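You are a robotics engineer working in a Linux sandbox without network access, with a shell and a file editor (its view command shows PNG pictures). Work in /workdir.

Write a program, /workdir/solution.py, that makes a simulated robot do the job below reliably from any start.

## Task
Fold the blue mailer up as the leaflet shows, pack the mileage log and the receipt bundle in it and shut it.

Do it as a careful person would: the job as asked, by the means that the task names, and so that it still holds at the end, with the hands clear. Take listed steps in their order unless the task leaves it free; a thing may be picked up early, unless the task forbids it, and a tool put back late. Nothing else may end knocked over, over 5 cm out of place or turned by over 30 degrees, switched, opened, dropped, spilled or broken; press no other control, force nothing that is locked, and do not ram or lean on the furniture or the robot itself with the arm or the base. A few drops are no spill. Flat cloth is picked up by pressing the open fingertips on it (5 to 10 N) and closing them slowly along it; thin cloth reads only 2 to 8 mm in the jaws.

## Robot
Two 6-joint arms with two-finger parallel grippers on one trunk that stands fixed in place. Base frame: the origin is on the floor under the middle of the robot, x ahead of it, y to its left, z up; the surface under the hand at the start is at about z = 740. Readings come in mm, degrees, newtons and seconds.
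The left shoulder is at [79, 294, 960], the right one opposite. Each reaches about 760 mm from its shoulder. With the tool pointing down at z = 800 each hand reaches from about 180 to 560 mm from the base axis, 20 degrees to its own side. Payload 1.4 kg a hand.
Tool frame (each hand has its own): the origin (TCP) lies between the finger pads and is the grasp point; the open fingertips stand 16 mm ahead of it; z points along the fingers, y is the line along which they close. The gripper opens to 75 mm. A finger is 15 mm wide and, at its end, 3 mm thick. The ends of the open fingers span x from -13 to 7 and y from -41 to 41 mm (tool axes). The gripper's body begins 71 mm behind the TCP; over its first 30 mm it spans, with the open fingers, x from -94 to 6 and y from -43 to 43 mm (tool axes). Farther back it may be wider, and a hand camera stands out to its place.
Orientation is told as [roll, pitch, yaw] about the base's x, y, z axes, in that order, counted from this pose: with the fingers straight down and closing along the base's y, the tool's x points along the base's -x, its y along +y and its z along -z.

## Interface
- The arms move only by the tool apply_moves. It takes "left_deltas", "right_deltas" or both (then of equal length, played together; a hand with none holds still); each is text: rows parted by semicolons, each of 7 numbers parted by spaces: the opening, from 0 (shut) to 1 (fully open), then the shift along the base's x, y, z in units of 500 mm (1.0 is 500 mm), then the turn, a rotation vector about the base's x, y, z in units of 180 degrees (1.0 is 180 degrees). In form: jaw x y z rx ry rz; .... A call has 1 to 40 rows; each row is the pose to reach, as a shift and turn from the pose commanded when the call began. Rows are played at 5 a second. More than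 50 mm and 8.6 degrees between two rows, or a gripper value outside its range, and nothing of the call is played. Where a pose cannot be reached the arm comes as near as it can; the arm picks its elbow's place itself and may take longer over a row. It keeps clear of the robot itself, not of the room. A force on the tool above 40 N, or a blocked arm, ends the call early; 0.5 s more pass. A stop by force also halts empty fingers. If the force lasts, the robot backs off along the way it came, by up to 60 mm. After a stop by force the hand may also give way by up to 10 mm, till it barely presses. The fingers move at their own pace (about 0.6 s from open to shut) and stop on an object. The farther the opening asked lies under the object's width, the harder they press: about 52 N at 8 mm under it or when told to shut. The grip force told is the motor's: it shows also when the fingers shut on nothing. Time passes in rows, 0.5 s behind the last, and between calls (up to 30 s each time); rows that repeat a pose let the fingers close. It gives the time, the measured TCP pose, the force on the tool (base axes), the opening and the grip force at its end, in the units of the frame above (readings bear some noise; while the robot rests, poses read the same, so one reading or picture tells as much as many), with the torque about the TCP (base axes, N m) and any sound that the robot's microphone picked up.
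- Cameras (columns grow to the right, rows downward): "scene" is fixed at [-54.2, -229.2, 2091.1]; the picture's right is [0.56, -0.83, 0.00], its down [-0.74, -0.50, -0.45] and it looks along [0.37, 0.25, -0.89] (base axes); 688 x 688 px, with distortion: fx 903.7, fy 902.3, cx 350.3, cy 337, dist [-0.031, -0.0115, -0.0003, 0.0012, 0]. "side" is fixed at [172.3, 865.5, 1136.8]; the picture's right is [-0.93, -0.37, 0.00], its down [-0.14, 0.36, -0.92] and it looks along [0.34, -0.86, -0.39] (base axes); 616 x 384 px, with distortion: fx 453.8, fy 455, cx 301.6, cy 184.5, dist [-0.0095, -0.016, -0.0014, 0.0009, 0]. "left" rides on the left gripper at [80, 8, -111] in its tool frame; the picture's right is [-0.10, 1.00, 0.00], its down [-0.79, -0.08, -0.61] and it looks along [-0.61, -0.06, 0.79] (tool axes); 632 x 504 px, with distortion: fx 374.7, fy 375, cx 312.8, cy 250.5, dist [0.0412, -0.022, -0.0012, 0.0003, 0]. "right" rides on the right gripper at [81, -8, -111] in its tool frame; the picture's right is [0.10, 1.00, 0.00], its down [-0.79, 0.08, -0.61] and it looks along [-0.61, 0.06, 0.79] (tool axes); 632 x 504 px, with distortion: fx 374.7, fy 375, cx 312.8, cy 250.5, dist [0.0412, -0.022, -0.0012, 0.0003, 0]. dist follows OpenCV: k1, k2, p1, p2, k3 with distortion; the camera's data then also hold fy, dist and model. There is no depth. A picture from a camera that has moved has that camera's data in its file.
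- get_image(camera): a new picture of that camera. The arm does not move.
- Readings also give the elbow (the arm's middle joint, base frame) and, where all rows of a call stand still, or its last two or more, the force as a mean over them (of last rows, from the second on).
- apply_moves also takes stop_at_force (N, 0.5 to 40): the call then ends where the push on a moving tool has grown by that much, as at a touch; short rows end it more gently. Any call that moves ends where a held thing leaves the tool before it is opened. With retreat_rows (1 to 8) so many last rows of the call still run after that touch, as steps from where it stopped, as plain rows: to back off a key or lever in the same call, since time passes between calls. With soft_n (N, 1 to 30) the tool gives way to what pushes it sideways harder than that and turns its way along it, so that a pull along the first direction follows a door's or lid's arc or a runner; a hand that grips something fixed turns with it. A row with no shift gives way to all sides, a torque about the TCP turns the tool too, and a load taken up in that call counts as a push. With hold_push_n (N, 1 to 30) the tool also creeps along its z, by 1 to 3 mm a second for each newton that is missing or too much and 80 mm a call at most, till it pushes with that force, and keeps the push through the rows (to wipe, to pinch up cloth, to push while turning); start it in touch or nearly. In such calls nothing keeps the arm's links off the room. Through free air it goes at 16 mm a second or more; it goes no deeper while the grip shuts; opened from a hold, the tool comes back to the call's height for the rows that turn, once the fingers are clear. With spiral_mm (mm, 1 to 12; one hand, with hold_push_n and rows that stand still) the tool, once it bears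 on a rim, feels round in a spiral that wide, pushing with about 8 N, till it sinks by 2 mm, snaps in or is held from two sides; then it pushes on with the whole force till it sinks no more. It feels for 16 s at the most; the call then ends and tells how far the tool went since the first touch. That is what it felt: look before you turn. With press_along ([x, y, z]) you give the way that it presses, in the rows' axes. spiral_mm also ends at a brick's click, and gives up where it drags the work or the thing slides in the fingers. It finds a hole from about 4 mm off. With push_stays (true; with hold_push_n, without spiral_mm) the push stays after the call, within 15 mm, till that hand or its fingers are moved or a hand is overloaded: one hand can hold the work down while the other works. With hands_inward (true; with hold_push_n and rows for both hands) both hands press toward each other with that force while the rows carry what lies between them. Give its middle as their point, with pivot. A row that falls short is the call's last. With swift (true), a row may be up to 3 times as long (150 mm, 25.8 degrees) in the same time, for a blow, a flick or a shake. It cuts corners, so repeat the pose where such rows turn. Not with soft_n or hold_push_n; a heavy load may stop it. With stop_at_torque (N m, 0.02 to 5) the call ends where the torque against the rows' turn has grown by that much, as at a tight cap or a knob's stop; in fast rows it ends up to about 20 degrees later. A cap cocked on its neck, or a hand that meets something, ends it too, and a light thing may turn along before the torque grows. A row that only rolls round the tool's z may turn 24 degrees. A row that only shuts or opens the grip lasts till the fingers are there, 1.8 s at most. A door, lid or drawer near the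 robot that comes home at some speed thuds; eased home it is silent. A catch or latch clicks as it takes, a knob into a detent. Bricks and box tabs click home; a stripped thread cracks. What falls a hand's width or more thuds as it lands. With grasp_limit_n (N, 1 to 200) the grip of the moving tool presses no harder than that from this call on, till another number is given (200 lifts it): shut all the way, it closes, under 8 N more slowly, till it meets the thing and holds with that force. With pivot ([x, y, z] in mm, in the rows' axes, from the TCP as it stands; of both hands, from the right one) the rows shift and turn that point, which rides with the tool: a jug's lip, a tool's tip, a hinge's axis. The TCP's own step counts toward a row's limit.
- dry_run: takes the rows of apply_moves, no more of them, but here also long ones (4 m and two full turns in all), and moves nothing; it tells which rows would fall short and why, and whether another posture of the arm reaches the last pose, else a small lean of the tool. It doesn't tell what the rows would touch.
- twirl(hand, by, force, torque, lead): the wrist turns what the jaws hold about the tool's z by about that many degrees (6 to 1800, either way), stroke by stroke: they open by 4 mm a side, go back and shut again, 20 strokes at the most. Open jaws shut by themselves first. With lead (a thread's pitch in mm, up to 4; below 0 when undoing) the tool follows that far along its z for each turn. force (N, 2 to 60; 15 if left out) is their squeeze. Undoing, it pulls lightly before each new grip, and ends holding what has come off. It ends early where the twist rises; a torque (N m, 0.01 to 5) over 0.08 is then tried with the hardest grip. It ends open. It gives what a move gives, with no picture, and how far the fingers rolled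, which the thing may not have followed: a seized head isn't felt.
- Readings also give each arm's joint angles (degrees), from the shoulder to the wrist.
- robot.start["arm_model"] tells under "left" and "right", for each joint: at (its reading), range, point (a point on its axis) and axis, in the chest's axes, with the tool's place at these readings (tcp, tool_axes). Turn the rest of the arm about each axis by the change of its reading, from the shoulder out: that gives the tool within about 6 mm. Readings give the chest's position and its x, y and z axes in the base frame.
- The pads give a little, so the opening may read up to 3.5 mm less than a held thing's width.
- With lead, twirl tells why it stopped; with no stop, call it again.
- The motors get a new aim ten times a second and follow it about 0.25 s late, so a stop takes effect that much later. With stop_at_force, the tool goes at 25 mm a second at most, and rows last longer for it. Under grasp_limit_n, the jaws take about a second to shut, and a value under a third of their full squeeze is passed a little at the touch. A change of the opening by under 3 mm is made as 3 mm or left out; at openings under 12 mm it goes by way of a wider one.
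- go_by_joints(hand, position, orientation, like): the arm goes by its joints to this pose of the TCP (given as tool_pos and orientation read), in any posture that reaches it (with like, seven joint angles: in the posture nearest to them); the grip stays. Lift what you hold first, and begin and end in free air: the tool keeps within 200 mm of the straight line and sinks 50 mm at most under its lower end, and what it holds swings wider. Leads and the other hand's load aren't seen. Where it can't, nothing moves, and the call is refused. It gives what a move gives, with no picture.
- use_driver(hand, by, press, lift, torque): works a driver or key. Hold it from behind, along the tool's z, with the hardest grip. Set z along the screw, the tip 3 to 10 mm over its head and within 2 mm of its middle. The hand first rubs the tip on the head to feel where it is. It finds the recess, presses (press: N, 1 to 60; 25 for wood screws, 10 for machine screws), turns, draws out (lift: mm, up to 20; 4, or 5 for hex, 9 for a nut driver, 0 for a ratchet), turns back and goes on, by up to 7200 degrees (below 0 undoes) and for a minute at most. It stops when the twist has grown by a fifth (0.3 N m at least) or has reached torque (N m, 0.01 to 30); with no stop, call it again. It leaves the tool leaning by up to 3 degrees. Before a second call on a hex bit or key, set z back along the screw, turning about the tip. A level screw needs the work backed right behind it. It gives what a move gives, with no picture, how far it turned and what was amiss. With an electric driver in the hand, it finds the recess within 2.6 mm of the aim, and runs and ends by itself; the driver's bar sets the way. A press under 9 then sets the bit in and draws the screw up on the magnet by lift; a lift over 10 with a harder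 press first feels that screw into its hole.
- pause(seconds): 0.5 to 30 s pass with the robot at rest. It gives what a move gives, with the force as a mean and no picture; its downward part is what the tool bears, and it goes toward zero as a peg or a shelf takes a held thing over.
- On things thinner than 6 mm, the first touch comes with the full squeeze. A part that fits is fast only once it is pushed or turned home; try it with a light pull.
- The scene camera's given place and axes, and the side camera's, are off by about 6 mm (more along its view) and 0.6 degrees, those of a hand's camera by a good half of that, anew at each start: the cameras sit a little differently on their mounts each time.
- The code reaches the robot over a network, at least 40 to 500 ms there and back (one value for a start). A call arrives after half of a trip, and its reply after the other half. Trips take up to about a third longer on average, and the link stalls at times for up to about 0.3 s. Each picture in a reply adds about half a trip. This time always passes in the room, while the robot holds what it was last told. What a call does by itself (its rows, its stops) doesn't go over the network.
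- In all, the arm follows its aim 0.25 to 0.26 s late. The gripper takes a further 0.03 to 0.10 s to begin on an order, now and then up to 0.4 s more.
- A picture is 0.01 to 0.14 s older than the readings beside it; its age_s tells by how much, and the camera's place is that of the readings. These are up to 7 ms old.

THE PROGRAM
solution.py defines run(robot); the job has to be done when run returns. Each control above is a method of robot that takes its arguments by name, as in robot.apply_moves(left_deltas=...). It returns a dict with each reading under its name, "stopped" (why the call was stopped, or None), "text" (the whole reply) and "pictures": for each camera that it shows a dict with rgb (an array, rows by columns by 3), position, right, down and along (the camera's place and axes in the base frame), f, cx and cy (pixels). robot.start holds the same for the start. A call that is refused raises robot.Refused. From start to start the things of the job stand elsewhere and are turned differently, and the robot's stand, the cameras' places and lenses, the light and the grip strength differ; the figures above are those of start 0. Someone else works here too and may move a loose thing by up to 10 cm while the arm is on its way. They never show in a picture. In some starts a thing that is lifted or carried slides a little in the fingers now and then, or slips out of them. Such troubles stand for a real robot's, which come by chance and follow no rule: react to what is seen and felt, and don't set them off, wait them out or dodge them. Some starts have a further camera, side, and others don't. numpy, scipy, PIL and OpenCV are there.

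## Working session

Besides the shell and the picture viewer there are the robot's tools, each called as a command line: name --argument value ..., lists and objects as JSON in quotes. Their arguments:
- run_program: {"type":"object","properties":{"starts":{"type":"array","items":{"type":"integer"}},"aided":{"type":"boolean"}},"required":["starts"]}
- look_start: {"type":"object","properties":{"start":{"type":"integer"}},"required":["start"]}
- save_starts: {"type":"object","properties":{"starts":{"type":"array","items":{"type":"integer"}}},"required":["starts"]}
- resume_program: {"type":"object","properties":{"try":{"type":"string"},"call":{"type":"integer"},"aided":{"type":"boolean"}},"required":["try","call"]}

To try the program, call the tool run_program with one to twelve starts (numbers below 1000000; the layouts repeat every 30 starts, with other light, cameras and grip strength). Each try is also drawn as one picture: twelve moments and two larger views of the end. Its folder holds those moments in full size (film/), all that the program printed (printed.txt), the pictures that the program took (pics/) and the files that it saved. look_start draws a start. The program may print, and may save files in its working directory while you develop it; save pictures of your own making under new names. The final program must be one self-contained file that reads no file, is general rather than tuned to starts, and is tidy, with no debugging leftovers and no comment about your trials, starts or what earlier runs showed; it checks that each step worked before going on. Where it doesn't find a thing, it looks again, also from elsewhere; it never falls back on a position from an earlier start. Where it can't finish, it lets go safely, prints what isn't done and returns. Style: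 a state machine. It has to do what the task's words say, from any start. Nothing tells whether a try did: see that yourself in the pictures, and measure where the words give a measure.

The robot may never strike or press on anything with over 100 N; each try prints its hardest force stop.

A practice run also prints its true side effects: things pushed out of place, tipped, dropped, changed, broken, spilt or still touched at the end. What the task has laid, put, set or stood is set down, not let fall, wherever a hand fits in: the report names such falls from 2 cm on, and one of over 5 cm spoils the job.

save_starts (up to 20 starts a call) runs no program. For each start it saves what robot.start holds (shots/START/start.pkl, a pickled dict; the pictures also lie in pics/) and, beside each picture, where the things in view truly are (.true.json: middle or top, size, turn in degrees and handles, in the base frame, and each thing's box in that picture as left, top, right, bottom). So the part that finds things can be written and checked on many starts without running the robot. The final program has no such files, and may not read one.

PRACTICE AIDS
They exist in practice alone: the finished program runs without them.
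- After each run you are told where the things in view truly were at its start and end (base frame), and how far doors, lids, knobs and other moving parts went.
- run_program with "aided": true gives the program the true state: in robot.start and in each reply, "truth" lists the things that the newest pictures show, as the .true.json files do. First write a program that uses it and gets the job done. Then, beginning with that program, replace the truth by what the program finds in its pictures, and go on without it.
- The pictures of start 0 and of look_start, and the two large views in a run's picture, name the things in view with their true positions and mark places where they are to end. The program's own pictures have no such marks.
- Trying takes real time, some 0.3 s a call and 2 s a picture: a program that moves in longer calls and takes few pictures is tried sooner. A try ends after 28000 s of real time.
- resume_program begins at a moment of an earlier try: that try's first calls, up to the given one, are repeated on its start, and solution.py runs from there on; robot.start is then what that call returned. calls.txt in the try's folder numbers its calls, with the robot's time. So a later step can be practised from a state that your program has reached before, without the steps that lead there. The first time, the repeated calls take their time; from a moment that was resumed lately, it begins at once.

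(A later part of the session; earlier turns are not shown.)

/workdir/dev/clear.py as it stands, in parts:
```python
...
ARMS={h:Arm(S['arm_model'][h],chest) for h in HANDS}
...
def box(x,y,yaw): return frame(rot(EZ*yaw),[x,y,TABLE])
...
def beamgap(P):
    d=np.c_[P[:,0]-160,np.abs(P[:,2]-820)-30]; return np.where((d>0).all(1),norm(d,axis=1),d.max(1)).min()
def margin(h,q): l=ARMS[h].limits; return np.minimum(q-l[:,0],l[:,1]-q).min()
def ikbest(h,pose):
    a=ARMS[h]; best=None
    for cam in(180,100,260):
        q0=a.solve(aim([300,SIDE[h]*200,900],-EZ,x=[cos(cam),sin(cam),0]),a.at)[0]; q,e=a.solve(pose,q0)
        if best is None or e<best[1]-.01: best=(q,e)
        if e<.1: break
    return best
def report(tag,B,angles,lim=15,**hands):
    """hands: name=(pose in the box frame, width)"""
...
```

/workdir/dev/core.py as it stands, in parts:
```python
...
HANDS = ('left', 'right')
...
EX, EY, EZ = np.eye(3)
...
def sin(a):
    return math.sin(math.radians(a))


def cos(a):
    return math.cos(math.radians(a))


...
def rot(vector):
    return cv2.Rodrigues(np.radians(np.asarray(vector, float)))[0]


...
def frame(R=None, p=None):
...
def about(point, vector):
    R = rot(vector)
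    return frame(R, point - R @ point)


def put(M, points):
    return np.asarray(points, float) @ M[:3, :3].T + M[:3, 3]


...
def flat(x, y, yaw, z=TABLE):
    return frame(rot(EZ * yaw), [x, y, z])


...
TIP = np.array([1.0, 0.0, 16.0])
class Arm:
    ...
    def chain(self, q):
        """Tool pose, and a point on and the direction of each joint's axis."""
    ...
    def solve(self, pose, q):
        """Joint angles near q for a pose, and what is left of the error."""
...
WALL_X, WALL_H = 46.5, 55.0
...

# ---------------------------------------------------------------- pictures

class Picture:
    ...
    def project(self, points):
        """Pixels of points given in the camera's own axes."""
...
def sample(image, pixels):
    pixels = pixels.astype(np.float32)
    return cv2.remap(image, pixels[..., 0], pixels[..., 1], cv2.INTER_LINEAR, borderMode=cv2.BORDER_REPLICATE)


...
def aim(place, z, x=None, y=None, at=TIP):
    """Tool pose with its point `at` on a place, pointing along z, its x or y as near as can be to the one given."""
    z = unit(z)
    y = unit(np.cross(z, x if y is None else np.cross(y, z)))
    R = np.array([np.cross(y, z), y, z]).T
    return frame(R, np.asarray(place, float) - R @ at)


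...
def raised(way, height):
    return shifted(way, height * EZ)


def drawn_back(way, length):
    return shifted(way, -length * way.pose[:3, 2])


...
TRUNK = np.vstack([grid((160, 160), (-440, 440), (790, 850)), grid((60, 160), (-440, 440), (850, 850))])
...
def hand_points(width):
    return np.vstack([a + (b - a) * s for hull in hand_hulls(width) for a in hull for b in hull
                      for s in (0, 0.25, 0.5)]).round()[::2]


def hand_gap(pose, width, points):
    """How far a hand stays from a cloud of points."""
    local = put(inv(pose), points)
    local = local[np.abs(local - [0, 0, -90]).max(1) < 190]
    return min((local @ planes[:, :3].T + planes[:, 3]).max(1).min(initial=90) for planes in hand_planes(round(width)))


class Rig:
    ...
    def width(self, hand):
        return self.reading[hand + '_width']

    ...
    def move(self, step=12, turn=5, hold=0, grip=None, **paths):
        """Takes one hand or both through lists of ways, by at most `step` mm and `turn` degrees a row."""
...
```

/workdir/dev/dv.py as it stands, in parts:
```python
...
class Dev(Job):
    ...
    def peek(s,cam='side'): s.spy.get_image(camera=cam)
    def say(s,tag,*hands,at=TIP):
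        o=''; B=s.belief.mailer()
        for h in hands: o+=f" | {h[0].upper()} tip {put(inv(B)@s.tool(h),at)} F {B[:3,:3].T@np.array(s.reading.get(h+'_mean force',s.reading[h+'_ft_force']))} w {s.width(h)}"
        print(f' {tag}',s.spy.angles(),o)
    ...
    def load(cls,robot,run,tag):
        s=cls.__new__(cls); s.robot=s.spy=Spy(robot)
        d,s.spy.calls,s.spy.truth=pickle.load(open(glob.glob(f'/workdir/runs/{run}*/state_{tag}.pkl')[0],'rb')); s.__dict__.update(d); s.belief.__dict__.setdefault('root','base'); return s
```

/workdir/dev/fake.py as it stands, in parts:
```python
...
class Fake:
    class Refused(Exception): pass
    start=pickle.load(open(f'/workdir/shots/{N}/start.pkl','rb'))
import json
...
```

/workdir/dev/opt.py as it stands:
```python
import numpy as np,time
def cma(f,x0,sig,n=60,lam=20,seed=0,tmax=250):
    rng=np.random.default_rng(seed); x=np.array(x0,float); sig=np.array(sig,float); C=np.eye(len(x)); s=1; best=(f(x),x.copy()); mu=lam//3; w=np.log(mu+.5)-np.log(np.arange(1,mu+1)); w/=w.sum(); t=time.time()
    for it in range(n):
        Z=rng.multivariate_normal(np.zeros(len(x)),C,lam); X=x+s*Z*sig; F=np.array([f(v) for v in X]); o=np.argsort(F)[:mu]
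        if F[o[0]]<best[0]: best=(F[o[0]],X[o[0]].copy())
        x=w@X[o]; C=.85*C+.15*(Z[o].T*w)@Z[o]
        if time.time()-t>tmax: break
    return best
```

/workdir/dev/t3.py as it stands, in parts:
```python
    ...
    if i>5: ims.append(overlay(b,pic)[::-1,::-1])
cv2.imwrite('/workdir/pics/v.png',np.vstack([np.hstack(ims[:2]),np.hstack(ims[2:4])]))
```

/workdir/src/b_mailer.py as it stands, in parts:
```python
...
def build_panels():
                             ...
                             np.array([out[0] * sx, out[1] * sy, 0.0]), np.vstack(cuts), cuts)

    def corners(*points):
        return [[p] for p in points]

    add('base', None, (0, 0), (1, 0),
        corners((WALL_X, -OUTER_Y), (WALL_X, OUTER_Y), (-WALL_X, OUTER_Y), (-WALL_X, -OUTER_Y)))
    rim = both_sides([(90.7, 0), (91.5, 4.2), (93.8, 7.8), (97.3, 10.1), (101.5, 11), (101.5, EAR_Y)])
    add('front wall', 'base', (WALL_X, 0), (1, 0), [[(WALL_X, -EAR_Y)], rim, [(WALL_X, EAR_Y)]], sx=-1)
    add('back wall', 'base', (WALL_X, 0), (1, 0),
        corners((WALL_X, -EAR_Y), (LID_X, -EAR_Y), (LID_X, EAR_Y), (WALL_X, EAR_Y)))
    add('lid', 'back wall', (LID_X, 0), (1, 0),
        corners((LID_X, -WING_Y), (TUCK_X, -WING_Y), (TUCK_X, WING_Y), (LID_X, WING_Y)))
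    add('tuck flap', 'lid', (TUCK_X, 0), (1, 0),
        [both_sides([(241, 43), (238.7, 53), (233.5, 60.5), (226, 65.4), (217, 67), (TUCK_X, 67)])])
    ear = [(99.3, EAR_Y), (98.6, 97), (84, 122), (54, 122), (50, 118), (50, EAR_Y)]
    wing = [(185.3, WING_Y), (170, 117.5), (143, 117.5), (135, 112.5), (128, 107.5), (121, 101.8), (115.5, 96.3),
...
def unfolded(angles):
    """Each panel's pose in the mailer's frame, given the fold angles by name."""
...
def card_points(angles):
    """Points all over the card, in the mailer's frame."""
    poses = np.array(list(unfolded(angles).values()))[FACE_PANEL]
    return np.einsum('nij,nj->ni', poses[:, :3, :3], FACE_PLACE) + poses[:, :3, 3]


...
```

View /workdir/pics/leaf.png

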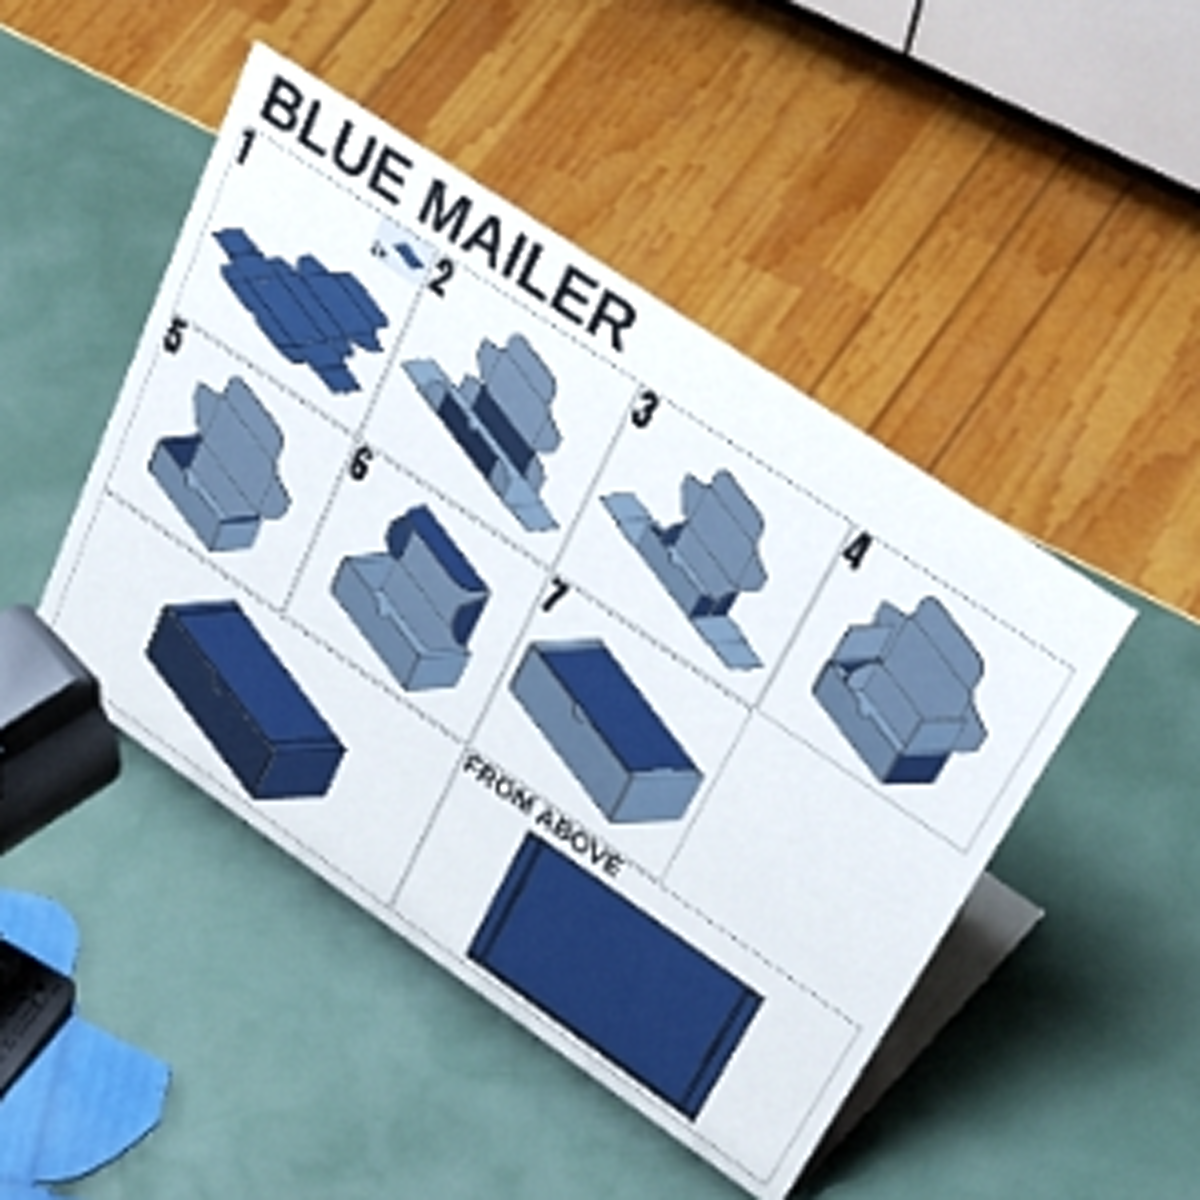

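```bash
cd /workdir/dev; cat > p3.py <<'E'
from clear import *
def grip(r,Y=0,l=0): return aim([-WALL_X-r,Y,1.5],[cos(l),sin(l),0],x=[sin(l),-cos(l),0])
def wall(a): return unfolded({'front wall':a})['front wall']
for x,y,yaw in ((350,120,0),(350,120,20),(350,120,40),(350,160,55),(330,200,60),(380,60,30)):
    B=box(x,y,yaw); print(x,y,yaw)
    T=B@about(np.array([WALL_X,0,0]),EY*30)
    report(' deep',T,{'back wall':80},lim=-99,right=(grip(-20),3))
    report(' shal',T,{'back wall':80},lim=-99,right=(grip(14),3))
    for a in (45,90,120,130,140):
        report(f' {a}',B,{'back wall':80,'front wall':a},lim=-2.9,right=(wall(a)@grip(14),3))
E
python3 p3.py
cat > exp.py <<'E'
from dv import *
def run(robot):
    g=Dev.load(robot,'040','pinched'); b=g.belief
    def st(tag): print(tag,g.reading['t'],g.reading['left_width'],g.reading['left_gripper_force']); g.say('','left','right')
    st('start'); w=g.goal['left']
    g.move(left=[w._replace(width=0)],hold=5,grip=1); st('limit1')
    g.move(left=[drawn_back(g.goal['left'],25)],step=6); st('up'); g.peek()
    g.move(left=[g.goal['left']._replace(width=3.2)],hold=5); st('3.2')
    g.move(left=[g.goal['left']._replace(width=0)],hold=5); st('0')
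    g.move(left=[drawn_back(g.goal['left'],25)],step=6); st('up'); g.peek()
    g.move(left=[drawn_back(g.goal['left'],25)],step=6); st('up'); g.peek()
    g.move(left=[drawn_back(g.goal['left'],25)],step=6); st('up'); g.peek()
E
```

```text
350 120 0
 deep |R q[ 76  61  81  16 147 -27] beam-5:  |card x269..522 z741
 shal |R q[ 79  58  81  24 148 -20] beam-3:  |card x269..522 z741
 45 |R q[ 77  60  77  31 134 -18] beam-5:  |card x265..430 z742
 90 |R q[ 62  74  35  71  90 -28]:  |card x302..430 z742
 120 |R q[ 54  81  27  78  66 -40] ERR58: tf=-14m |card x302..430 z742
 130 |R q[ 51  82  27  78  60 -45] ERR83: l=-33m tf=-31m llw=-5m rlw=-4c |card x302..430 z742
 140 |R q[ 49  84  27  78  54 -51] ERR111: bw=-10b l=-31m lbe=-10b llw=-4m rlw=-16c |card x302..430 z742
350 120 20
 deep |R q[ 75  50 109 -24 135 -55] beam-10:  |card x243..528 z741
 shal |R q[ 78  45 114 -21 137 -51] beam-8:  |card x243..528 z741
 45 |R q[ 76  47 107  -3 126 -44] beam-10:  |card x239..456 z742
 90 |R q[ 63  64  54  62  90 -47]:  |card x244..456 z742
 120 |R q[ 56  88  11  88  73 -57] ERR63: tf=-14m |card x244..456 z742
 130 |R q[ 54  80  30  78  68 -61] ERR105: l=-33m tf=-31m llw=-5m rlw=-4c |card x244..456 z742
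 140 |R q[ 52  96   2  88  63 -63] ERR126: bw=-10b l=-31m lbe=-10b llw=-4m rlw=-16c |card x244..456 z742
350 120 40
 deep |R q[ 70  46 126 -48 115 -74] beam-5:  |card x202..522 z741
 shal |R q[ 72  40 133 -49 117 -73] beam-6:  |card x202..522 z741
 45 |R q[ 70  41 126 -27 111 -67] beam-5:  |card x193..507 z742
 90 |R q[ 62  58  66  56  90 -68]:  |card x193..507 z742
 120 |R q[ 58  80  27  79  81 -74] ERR100: tf=-14m |card x193..507 z742
 130 |R q[ 57  81  27  79  79 -76] ERR129: l=-33m tf=-31m llw=-5m rlw=-4c |card x193..507 z742
 140 |R q[ 56  82  27  78  76 -78] ERR159: bw=-10b l=-31m lbe=-10b llw=-4m rlw=-16c |card x193..507 z742
350 160 55
 deep |R q[ 66  47 124 -50  99 -84] beam8:  |card x173..535 z741
 shal |R q[ 67  41 132 -52 100 -84] beam7:  |card x173..535 z741
 45 |R q[ 66  42 124 -31  98 -82] beam11:  |card x166..534 z742
 90 |R q[ 63  64  54  62  90 -82]:  |card x166..534 z742
 120 |R q[ 62  80  27  78  86 -84] ERR99: tf=-14m |card x166..534 z742
 130 |R q[ 61  81  27  78  85 -84] ERR130: l=-33m tf=-31m llw=-5m rlw=-4c |card x166..534 z742
 140 |R q[ 60  82  27  78  82 -84] ERR162: bw=-10b l=-31m lbe=-10b llw=-4m rlw=-16c |card x166..534 z742
330 200 60
 deep |R q[ 69  50 117 -47  98 -86] beam2:  |card x145..522 z741
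 shal |R q[ 70  43 126 -49  98 -85] beam2:  |card x145..522 z741
 45 |R q[ 69  44 118 -27  96 -84] beam4:  |card x139..521 z742
 90 |R q[ 67  74  35  71  90 -83]:  |card x139..521 z742
 120 |R q[ 65  80  27  78  87 -85] ERR100: tf=-14m |card x139..521 z742
 130 |R q[ 65  81  27  78  86 -85] ERR133: l=-33m tf=-31m llw=-5m rlw=-4c |card x139..521 z742
 140 |R q[ 64  82  27  78  85 -85] ERR166: bw=-10b l=-31m lbe=-10b llw=-4m rlw=-16c |card x139..521 z742
380 60 30
 deep |R q[ 65  44 131 -50 120 -71] beam2:  |card x257..555 z741
 shal |R q[ 68  38 138 -49 122 -69] beam5:  |card x257..555 z741
 45 |R q[ 66  38 131 -28 114 -63] beam6:  |card x246..514 z742
 90 |R q[ 56  52  78  50  90 -64]:  |card x246..514 z742
 120 |R q[ 51  90   7  88  78 -70] ERR73: tf=-14m |card x246..514 z742
 130 |R q[ 47  95   2  88  67 -56] ERR114: l=-33m tf=-31m llw=-5m rlw=-4c |card x246..514 z742
 140 |R q[ 49  82  27  79  75 -77] ERR163: bw=-10b l=-31m lbe=-10b llw=-4m rlw=-16c |card x246..514 z742
```

resume_program --try "040_start27" --call 31 --aided true

```text
start 27: the program ran to its end; ended at 101 s after 7 calls; force stops 0; side effects: records box is still touched; picture: runs/041_start27/film.png
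truly, at the start (base frame, mm): blue mailer middle [377.0, 93.0, 741.0], turned -98.0 degrees; mileage log middle [536.0, -284.0, 752.0], turned -127.0 degrees; blue mailer inside top [381.0, 93.0, 743.0], turned -98.0 degrees; receipt bundle middle [461.0, -219.0, 752.0], turned -136.0 degrees; blue mailer front wall middle [304.0, 103.0, 741.0], turned to 0.0 degrees (shut 90.0, open 0.0); blue mailer right front ear middle [292.0, 4.0, 741.0], turned to -0.0 degrees (shut 90.0, open 0.0); blue mailer right outer wall middle [362.0, -17.0, 741.0], turned to -0.0 degrees (shut 90.0, open 0.0); blue mailer left front ear middle [319.0, 202.0, 741.0], turned to -0.0 degrees (shut 90.0, open 0.0); blue mailer back wall middle [451.0, 83.0, 741.0], turned to -0.0 degrees (shut 90.0, open 0.0); blue mailer left outer wall middle [392.0, 203.0, 741.0], turned to -0.0 degrees (shut 90.0, open 0.0); blue mailer right wall top middle [358.0, -47.0, 741.0], turned to -0.0 degrees (shut 90.0, open 0.0); blue mailer right back ear middle [436.0, -15.0, 741.0], turned to 0.0 degrees (shut 90.0, open 0.0); blue mailer left wall top middle [396.0, 234.0, 741.0], turned to -0.0 degrees (shut 90.0, open 0.0); blue mailer right inner wall middle [354.0, -77.0, 741.0], turned to -0.0 degrees (shut 90.0, open 0.0); blue mailer left back ear middle [462.0, 183.0, 741.0], turned to 0.0 degrees (shut 90.0, open 0.0); blue mailer left inner wall middle [400.0, 264.0, 741.0], turned to -0.0 degrees (shut 90.0, open 0.0)
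truly, at the end (base frame, mm): blue mailer middle [355.0, 123.0, 986.0], turned -35.0 degrees; mileage log middle [536.0, -284.0, 752.0], turned -127.0 degrees; blue mailer inside top [358.0, 126.0, 987.0], turned -35.0 degrees; receipt bundle middle [461.0, -219.0, 752.0], turned -136.0 degrees; blue mailer left outer wall middle [265.0, 187.0, 991.0], turned to 0.0 degrees (shut 90.0, open 0.0); blue mailer front wall middle [313.0, 63.0, 990.0], turned to 0.0 degrees (shut 90.0, open 0.0); blue mailer left wall top middle [240.0, 205.0, 992.0], turned to -0.0 degrees (shut 90.0, open 0.0); blue mailer left back ear middle [315.0, 240.0, 986.0], turned to 0.0 degrees (shut 90.0, open 0.0); blue mailer left front ear middle [232.0, 122.0, 995.0], turned to 0.0 degrees (shut 90.0, open 0.0); blue mailer left inner wall middle [215.0, 222.0, 994.0], turned to -0.0 degrees (shut 90.0, open 0.0); blue mailer back wall middle [398.0, 184.0, 981.0], turned to -0.1 degrees (shut 90.0, open 0.0); blue mailer right front ear middle [395.0, 6.0, 986.0], turned to 0.0 degrees (shut 90.0, open 0.0); blue mailer right outer wall middle [446.0, 59.0, 981.0], turned to -0.2 degrees (shut 90.0, open 0.0); blue mailer left lid wing middle [365.0, 296.0, 981.0], turned to -0.0 degrees (shut 90.0, open 0.0); blue mailer right back ear middle [478.0, 125.0, 977.0], turned to 0.0 degrees (shut 90.0, open 0.0); blue mailer right wall top middle [471.0, 41.0, 979.0], turned to -0.0 degrees (shut 90.0, open 0.0)
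truly, parts that move: blue mailer front wall turns from 90 (shut) to 0 (open) degrees: 0 at the start, 0 to 0 on the way, 0 at the end; blue mailer right front ear turns from 90 (shut) to 0 (open) degrees: -0 at the start, -0 to -0 on the way, 0 at the end; blue mailer right outer wall turns from 90 (shut) to 0 (open) degrees: -0 at the start, -0.2 to -0 on the way, -0.2 at the end; blue mailer left front ear turns from 90 (shut) to 0 (open) degrees: -0 at the start, -0 to -0 on the way, 0 at the end; blue mailer back wall turns from 90 (shut) to 0 (open) degrees: -0 at the start, -0.1 to 0.2 on the way, -0.1 at the end; blue mailer left outer wall turns from 90 (shut) to 0 (open) degrees: -0 at the start, -0 to -0 on the way, 0 at the end; blue mailer right wall top turns from 90 (shut) to 0 (open) degrees: -0 at the start, -0 to -0 on the way, -0 at the end; blue mailer right back ear turns from 90 (shut) to 0 (open) degrees: 0 at the start, 0 to 0 on the way, 0 at the end
```

```bash
cd /workdir; ./lg
```

```text
/workdir/runs/041_start27
start 82.2 0.0 0.0
  box [350.0, 118.0, 949.0] 55 tilt 11   | L tip [ 0.7 75.4  0.4] F [ 1.3 -0.6 -0.3] w 0.0 | R tip [-27.4   1.2   1.2] F [-2.  -0.   0.2] w 2.2
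limit1 84.0 0.0 0.1
  box [350.0, 118.0, 949.0] 55 tilt 11   | L tip [ 0.4 75.8  0.4] F [ 1.7 -1.4  0.4] w 0.0 | R tip [-27.4   1.2   1.2] F [-1.9  0.2  0.3] w 2.2
up 85.6 0.0 0.0
  box [352.0, 121.0, 963.0] 55 tilt 9   | L tip [ 2.1 76.5  1. ] F [-1.6  1.  -4.5] w 0.0 | R tip [-27.4   1.2   1.2] F [0.2 0.6 2. ] w 2.2
3.2 92.4 0.0 0.0
  box [352.0, 121.0, 964.0] 55 tilt 8   | L tip [ 2.1 76.3  1.2] F [-0.8  0.3 -3.4] w 0.0 | R tip [-27.4   1.2   1.2] F [0.2 0.3 1.2] w 2.2
0 99.0 0.0 0.0
  box [353.0, 121.0, 964.0] 55 tilt 8   | L tip [ 1.9 76.3  1.3] F [-0.7  0.3 -0. ] w 0.0 | R tip [-27.4   1.2   1.2] F [-0.1  0.4  1.4] w 2.2
up 100.7 0.0 0.1
  box [355.0, 123.0, 986.0] 55 tilt 4   | L tip [ 2.8 76.1  1.7] F [-1.8  0.5 -5. ] w 0.0 | R tip [-27.4   1.2   1.2] F [1.1 0.9 1.3] w 2.2
Traceback (most recent call last):
  File "solution.py", line 6, in run
    try: exp.run(robot)
         ~~~~~~~^^^^^^^
  File "/workdir/dev/exp.py", line 11, in run
    g.move(left=[drawn_back(g.goal['left'],25)],step=6); st('up'); g.peek()
    ~~~~~~^^^^^^^^^^^^^^^^^^^^^^^^^^^^^^^^^^^^^^^^^^^^^
  File "/workdir/dev/core.py", line 687, in move
    q = self.order_for(hand, way, last[hand][2])
  File "/workdir/dev/core.py", line 676, in order_for
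    raise Trouble(f'the {hand} hand cannot reach {way.pose[:3, 3].round()}')
core.Trouble: the left hand cannot reach [ 290.  174. 1039.]
```

```bash
cd /workdir/dev; cat > exp.py <<'E'
from dv import *
def run(robot):
    g=Dev.load(robot,'040','pinched'); b=g.belief
    def st(tag): g.peek(); g.say(f"{tag} t={g.reading['t']} f={g.reading['left_gripper_force']}",'left')
    st('start'); w=g.goal['left']
    for a,up in((8,4),(16,8),(24,10),(32,12),(40,14),(40,24)):
        g.move(left=[raised(w._replace(pose=w.pose@about(TIP,EX*a)),up)],step=6,hold=1); st(a)
        if g.width('left')>5: break
    g.move(left=[g.goal['left']._replace(width=0)],hold=3); st('0')
E
python3 fake.py 2>&1 | tail
```

```text
start t=82.2 f=0.0 t=82  L [-1.  74.5  1.1] q[ 17   1 108  71  81  72]: b=-1f low=1f  R [-25.9  -0.    1.5] q[ 63  18 141 -58  98 -86]: b=-2f fw=-3b lfe=-2f gap 31
8 t=83.60000000000001 f=0.0 t=84  L [-3.2 75.8  4.7] q[ 15  -6 115  65  78  71]: b=1f low=0f  R [-27.4   1.2   1.2] q[ 63  18 141 -58  98 -86]: b=-2f fw=-2f lfe=-2f gap 31
0 t=85.2 f=0.0 t=85  L [-3.2 75.8  4.7] q[ 15  -6 115  65  78  71]: b=1f  R [-27.4   1.2   1.2] q[ 63  18 141 -58  98 -86]: b=-2f fw=-2f lfe=-2f gap 36
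cpu 0.0
```

resume_program --try "040_start27" --call 31 --aided true

```text
start 27: the program ran to its end; ended at 88 s after 9 calls; force stops 0; side effects: records box is still touched; picture: runs/042_start27/film.png
truly, at the start (base frame, mm): blue mailer middle [377.0, 93.0, 741.0], turned -98.0 degrees; mileage log middle [536.0, -284.0, 752.0], turned -127.0 degrees; blue mailer inside top [381.0, 93.0, 743.0], turned -98.0 degrees; receipt bundle middle [461.0, -219.0, 752.0], turned -136.0 degrees; blue mailer front wall middle [304.0, 103.0, 741.0], turned to 0.0 degrees (shut 90.0, open 0.0); blue mailer right front ear middle [292.0, 4.0, 741.0], turned to -0.0 degrees (shut 90.0, open 0.0); blue mailer right outer wall middle [362.0, -17.0, 741.0], turned to -0.0 degrees (shut 90.0, open 0.0); blue mailer left front ear middle [319.0, 202.0, 741.0], turned to -0.0 degrees (shut 90.0, open 0.0); blue mailer back wall middle [451.0, 83.0, 741.0], turned to -0.0 degrees (shut 90.0, open 0.0); blue mailer left outer wall middle [392.0, 203.0, 741.0], turned to -0.0 degrees (shut 90.0, open 0.0); blue mailer right wall top middle [358.0, -47.0, 741.0], turned to -0.0 degrees (shut 90.0, open 0.0); blue mailer right back ear middle [436.0, -15.0, 741.0], turned to 0.0 degrees (shut 90.0, open 0.0); blue mailer left wall top middle [396.0, 234.0, 741.0], turned to -0.0 degrees (shut 90.0, open 0.0); blue mailer right inner wall middle [354.0, -77.0, 741.0], turned to -0.0 degrees (shut 90.0, open 0.0); blue mailer left back ear middle [462.0, 183.0, 741.0], turned to 0.0 degrees (shut 90.0, open 0.0); blue mailer left inner wall middle [400.0, 264.0, 741.0], turned to -0.0 degrees (shut 90.0, open 0.0)
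truly, at the end (base frame, mm): blue mailer middle [348.0, 121.0, 952.0], turned -34.0 degrees; mileage log middle [536.0, -284.0, 752.0], turned -127.0 degrees; blue mailer inside top [350.0, 125.0, 952.0], turned -34.0 degrees; receipt bundle middle [461.0, -219.0, 752.0], turned -136.0 degrees; blue mailer front wall middle [307.0, 61.0, 965.0], turned to 0.0 degrees (shut 90.0, open 0.0); blue mailer left outer wall middle [256.0, 184.0, 953.0], turned to 0.0 degrees (shut 90.0, open 0.0); blue mailer left wall top middle [230.0, 201.0, 953.0], turned to -0.0 degrees (shut 90.0, open 0.0); blue mailer left front ear middle [225.0, 118.0, 966.0], turned to 0.0 degrees (shut 90.0, open 0.0); blue mailer left back ear middle [305.0, 237.0, 939.0], turned to 0.0 degrees (shut 90.0, open 0.0); blue mailer left inner wall middle [205.0, 218.0, 953.0], turned to -0.0 degrees (shut 90.0, open 0.0); blue mailer back wall middle [389.0, 182.0, 938.0], turned to -0.1 degrees (shut 90.0, open 0.0); blue mailer right front ear middle [391.0, 6.0, 964.0], turned to 0.0 degrees (shut 90.0, open 0.0); blue mailer right outer wall middle [440.0, 59.0, 951.0], turned to -0.2 degrees (shut 90.0, open 0.0); blue mailer left lid wing middle [352.0, 292.0, 926.0], turned to -0.0 degrees (shut 90.0, open 0.0); blue mailer right back ear middle [470.0, 125.0, 938.0], turned to 0.0 degrees (shut 90.0, open 0.0); blue mailer right wall top middle [465.0, 42.0, 950.0], turned to -0.0 degrees (shut 90.0, open 0.0)
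truly, parts that move: blue mailer front wall turns from 90 (shut) to 0 (open) degrees: 0 at the start, 0 to 0 on the way, 0 at the end; blue mailer right front ear turns from 90 (shut) to 0 (open) degrees: -0 at the start, -0 to -0 on the way, 0 at the end; blue mailer right outer wall turns from 90 (shut) to 0 (open) degrees: -0 at the start, -0.2 to -0 on the way, -0.2 at the end; blue mailer left front ear turns from 90 (shut) to 0 (open) degrees: -0 at the start, -0 to -0 on the way, 0 at the end; blue mailer back wall turns from 90 (shut) to 0 (open) degrees: -0 at the start, -0.1 to -0 on the way, -0.1 at the end; blue mailer left outer wall turns from 90 (shut) to 0 (open) degrees: -0 at the start, -0 to -0 on the way, 0 at the end; blue mailer right wall top turns from 90 (shut) to 0 (open) degrees: -0 at the start, -0 to -0 on the way, -0 at the end; blue mailer right back ear turns from 90 (shut) to 0 (open) degrees: 0 at the start, 0 to 0 on the way, 0 at the end
```

```bash
cd /workdir; ./lg
```

```text
/workdir/runs/042_start27
 start t=82.2 f=0.0 box [350.0, 118.0, 949.0] 55 tilt 11   | L tip [ 0.7 75.4  0.4] F [ 1.3 -0.6 -0.3] w 0.0
 8 t=83.5 f=0.1 box [350.0, 119.0, 951.0] 55 tilt 10   | L tip [ 1.3 74.5  1.2] F [ 0.8 -0.6 -0.7] w 0.0
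 16 t=84.9 f=0.0 box [350.0, 120.0, 953.0] 55 tilt 10   | L tip [ 1.4 74.3  2. ] F [ 0.8 -2.2 -0.2] w 0.0
 24 t=86.3 f=0.1 box [348.0, 122.0, 952.0] 56 tilt 10   | L tip [-1.  69.2  9. ] F [ 0.2 -0.9  0.6] w 11.9
 0 t=88.1 f=42.0 box [348.0, 121.0, 952.0] 56 tilt 10   | L tip [-2.3 71.   7.7] F [-0.2 -1.   0.6] w 0.0
```

```bash
cd /workdir/dev; cat > p4.py <<'E'
from clear import *
from opt import cma
import sys
LEAN=float(sys.argv[1]); CAM=float(sys.argv[2])
def grip(r,Y=0,l=0): return aim([-WALL_X-r,Y,1.5],[cos(l),sin(l),0],x=[sin(l),-cos(l),0])
Rp=grip(16,-20 if LEAN else 0,LEAN); Rd=grip(-20)
def B(g): return frame(rot(EZ*g[3])@rot(EY*g[4])@rot(EX*g[5]),g[:3])
A=(0,35,70,105,135)
def T(a): return inv(unfolded({'front wall':a})['front wall'])
CARDS={a:put(T(a),card_points({'back wall':min(80,190-a),'front wall':a})) for a in A}
Q={}
def f(x,show=0):
    m=[]
    for a in A:
        s=a/135; g=x[:6]+s*(x[6:12]-x[:6]); Bx=B(g); lam=x[12]; Lp=T(a)@aim([-CAM*-8,132,1.5],[sin(lam),-cos(lam),0],x=CAM*EX); ch={}
        for h,P,k in(('left',Lp,'l'),('right',Rp,'r'))+((('right',Rd,'d'),) if a==0 else())+((('left',Lp@frame(p=[0,0,-80]),'o'),) if a in(0,70) else()):
            q,e=ARMS[h].solve(Bx@P,Q[k,a]) if (k,a) in Q else ikbest(h,Bx@P)
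            if e<.1 and margin(h,q)>10: Q[k,a]=q
            ch[h]=ARMS[h].chain(q)[1]
            m.append(margin(h,q)-e); m.append(hand_gap(Bx@P,0,TRUNK)-15)
            if show: print(a,k,q.round(),end=' ')
        Cw=put(Bx,CARDS[a])
        m.append((Cw[:,2].min()-790)); m.append((500+.7*(Cw[:,2]-740)-Cw[:,0]).min()); m.append(beamgap(Cw)-10); m.append(45-abs(lam))
        Hw=np.vstack([put(Bx@Lp,hand_points(3)),put(Bx@Rp,hand_points(3))]); m.append((500+.7*(Hw[:,2]-740)-Hw[:,0]).min()); m.append(Hw[:,2].min()-790)
        for h in HANDS: m.append(cdist(np.linspace(ch[h][2],ch[h][3],6),Cw).min()-40)
        if show: print(np.round(m[-8:]))
    return 3*np.log(np.exp(-np.clip(m,-200,200)/3).sum())+np.abs(x[:6]-x[6:12]).sum()*.01
v,x=cma(f,[370,20,980,50,20,10,370,20,980,50,20,10,0],[20,20,20,10,10,10]*2+[8],n=200,tmax=100); print(LEAN,CAM,v,x.round()); f(x,1)
E
(python3 p4.py 0 -1 > /tmp/a.txt & python3 p4.py 20 -1 > /tmp/b.txt; wait); cat /tmp/a.txt /tmp/b.txt
```

```text
0.0 -1.0 -30.9429071024283 [ 560. -103. 1145.   29.   -0.   20.  541. -103. 1145.   57.   -8.   25.    3.]
0 l [19. 16. 71. 28. 55. 74.] 0 r [ 23. -11. 128. -27.  84. -70.] 0 d [ 24.  -3. 121. -28.  84. -70.] 0 o [12.  5. 76. 36. 48. 69.] [288.  51. 415.  42. 273. 306. 211. 141.]
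35 l [27. 14. 64. 33. 69. 44.] 35 r [ 17. -11. 131. -32.  71. -68.] [287.  72. 409.  42. 272. 297. 148. 173.]
70 l [40. 15. 56. 39. 86. 14.] 70 r [ 12.  -9. 132. -38.  58. -65.] 70 o [39.  1. 64. 44. 85. 13.] [284.  83. 405.  42. 257. 288. 232. 167.]
105 l [ 53.  19.  48.  44. 104. -16.] 105 r [  6.  -6. 132. -45.  46. -60.] [278.  68. 397.  42. 233. 279. 151.  71.]
135 l [ 62.  26.  43.  47. 117. -41.] 135 r [  3.  -1. 131. -53.  37. -54.] [272.  54. 346.  42. 213. 272. 146.  35.]
20.0 -1.0 -29.119046421095504 [ 502.   22. 1081.   40.   10.   22.  502.   22. 1081.   55.    8.   37.    6.]
0 l [  6. -11. 112.  19.  52.  79.] 0 r [ 26.  -3. 133. -37.  58. -67.] 0 d [ 41.   2. 119. -21.  91. -68.] 0 o [ -7. -20. 109.  36.  42.  70.] [212.  44. 347.  39. 234. 245. 204. 141.]
35 l [ 12. -10.  99.  28.  60.  49.] 35 r [ 23.  -1. 132. -41.  52. -63.] [217.  56. 352.  39. 217. 235. 143. 177.]
70 l [22. -6. 86. 36. 70. 19.] 70 r [ 21.   2. 132. -45.  46. -58.] 70 o [ 15. -16.  84.  49.  63.  16.] [207.  77. 357.  39. 202. 224. 226. 174.]
105 l [ 33.  -3.  76.  44.  80. -10.] 105 r [ 19.   5. 130. -50.  40. -52.] [196.  77. 361.  39. 188. 214. 153.  77.]
135 l [ 41.   0.  71.  50.  87. -35.] 135 r [ 17.   8. 129. -54.  36. -47.] [185.  69. 338.  39. 176. 206. 154.  33.]
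```

```bash
cd /workdir/dev; sed -i 's/+np.abs(x\[:6\]-x\[6:12\]).sum()\*.01/+np.abs(x[:6]-x[6:12]).sum()*.02+.04*norm(x[:3]-[380,20,980])/' p4.py; (python3 p4.py 0 -1 > /tmp/a.txt & python3 p4.py 20 -1 > /tmp/b.txt; wait); cat /tmp/a.txt /tmp/b.txt
```

```text
0.0 -1.0 -25.647568317243458 [418.  30. 973.  43.  28.  33. 418.  30. 973.  76.  13.  51.   7.]
0 l [  2. -16. 128.  25.  46.  82.] 0 r [ 50.  -9. 130.  -2.  96. -54.] 0 d [ 49.  -1. 126.  -7.  95. -54.] 0 o [-13. -20. 119.  53.  37.  64.] [ 70.  64. 249.  38. 302. 209. 200. 141.]
35 l [ 13. -19. 120.  28.  61.  59.] 35 r [ 43. -11. 135.  -9.  82. -56.] [ 94.  47. 251.  38. 294. 191. 142. 177.]
70 l [ 28. -17. 108.  34.  79.  35.] 70 r [ 35. -10. 138. -15.  67. -57.] 70 o [ 23. -27. 103.  49.  75.  33.] [ 80.  49. 255.  38. 274. 174. 230. 172.]
105 l [43. -9. 94. 42. 95. 12.] 105 r [ 28.  -6. 139. -21.  51. -57.] [ 65.  51. 260.  38. 236. 157. 154.  71.]
135 l [ 53.   2.  81.  52. 105.  -8.] 135 r [ 22.  -1. 136. -24.  38. -57.] [ 50.  46. 267.  38. 203. 142. 152.  33.]
20.0 -1.0 -25.003758164739054 [429.  44. 971.  46.  32.  34. 429.  44. 971.  64.  25.  52.   8.]
0 l [ -1. -14. 128.  26.  45.  83.] 0 r [ 34.  -6. 136. -17.  62. -59.] 0 d [ 48.   4. 118.  -0.  92. -55.] 0 o [-15. -18. 118.  53.  37.  65.] [ 68.  51. 264.  37. 253. 172. 199. 141.]
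35 l [  5. -13. 117.  29.  52.  56.] 35 r [ 31.  -4. 137. -23.  56. -57.] [ 97.  43. 265.  37. 235. 159. 135. 178.]
70 l [ 13. -11. 106.  35.  59.  29.] 70 r [ 28.  -2. 138. -28.  49. -54.] 70 o [  3. -18.  99.  53.  51.  21.] [ 88.  57. 267.  37. 217. 146. 218. 176.]
105 l [24. -9. 96. 41. 66.  2.] 105 r [ 25.   1. 138. -34.  43. -50.] [ 76.  81. 269.  37. 200. 133. 151.  78.]
135 l [ 32.  -6.  90.  47.  72. -22.] 135 r [ 22.   5. 138. -39.  37. -45.] [ 65.  86. 271.  37. 185. 123. 153.  33.]
```

```bash
cd /workdir/dev; cat > top2.py <<'E'
from core import *
import pickle,sys
ims=[]
for N in range(30):
    S=pickle.load(open(f'/workdir/shots/{N}/start.pkl','rb')); p=Picture('scene',S['pictures']['scene'])
    k=3.2; xs=np.arange(800,80,-k); ys=np.arange(500,-560,-k)
    G=np.stack(np.meshgrid(xs,ys,indexing='ij'),-1); P=np.dstack([G,np.full(G.shape[:2],745.)])
    im=sample(p.rgb,p.project(put(inv(p.pose),P)))[...,::-1].copy()
    f=lambda Q:np.c_[(500-Q[:,1])/k,(800-Q[:,0])/k].astype(np.int32)
    B=flat(340,160,0)
    cv2.polylines(im,[f(put(B,[[-48,-198,0],[48,-198,0],[48,198,0],[-48,198,0]]))],True,(0,0,255),1)
    cv2.putText(im,str(N),(3,14),0,.5,(0,255,255),2); ims.append(im)
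cv2.imwrite('/workdir/pics/v.png',np.vstack([np.hstack(ims[i:i+5]) for i in range(0,30,5)]))
E
python3 top2.py
```

```text
(no output)
```

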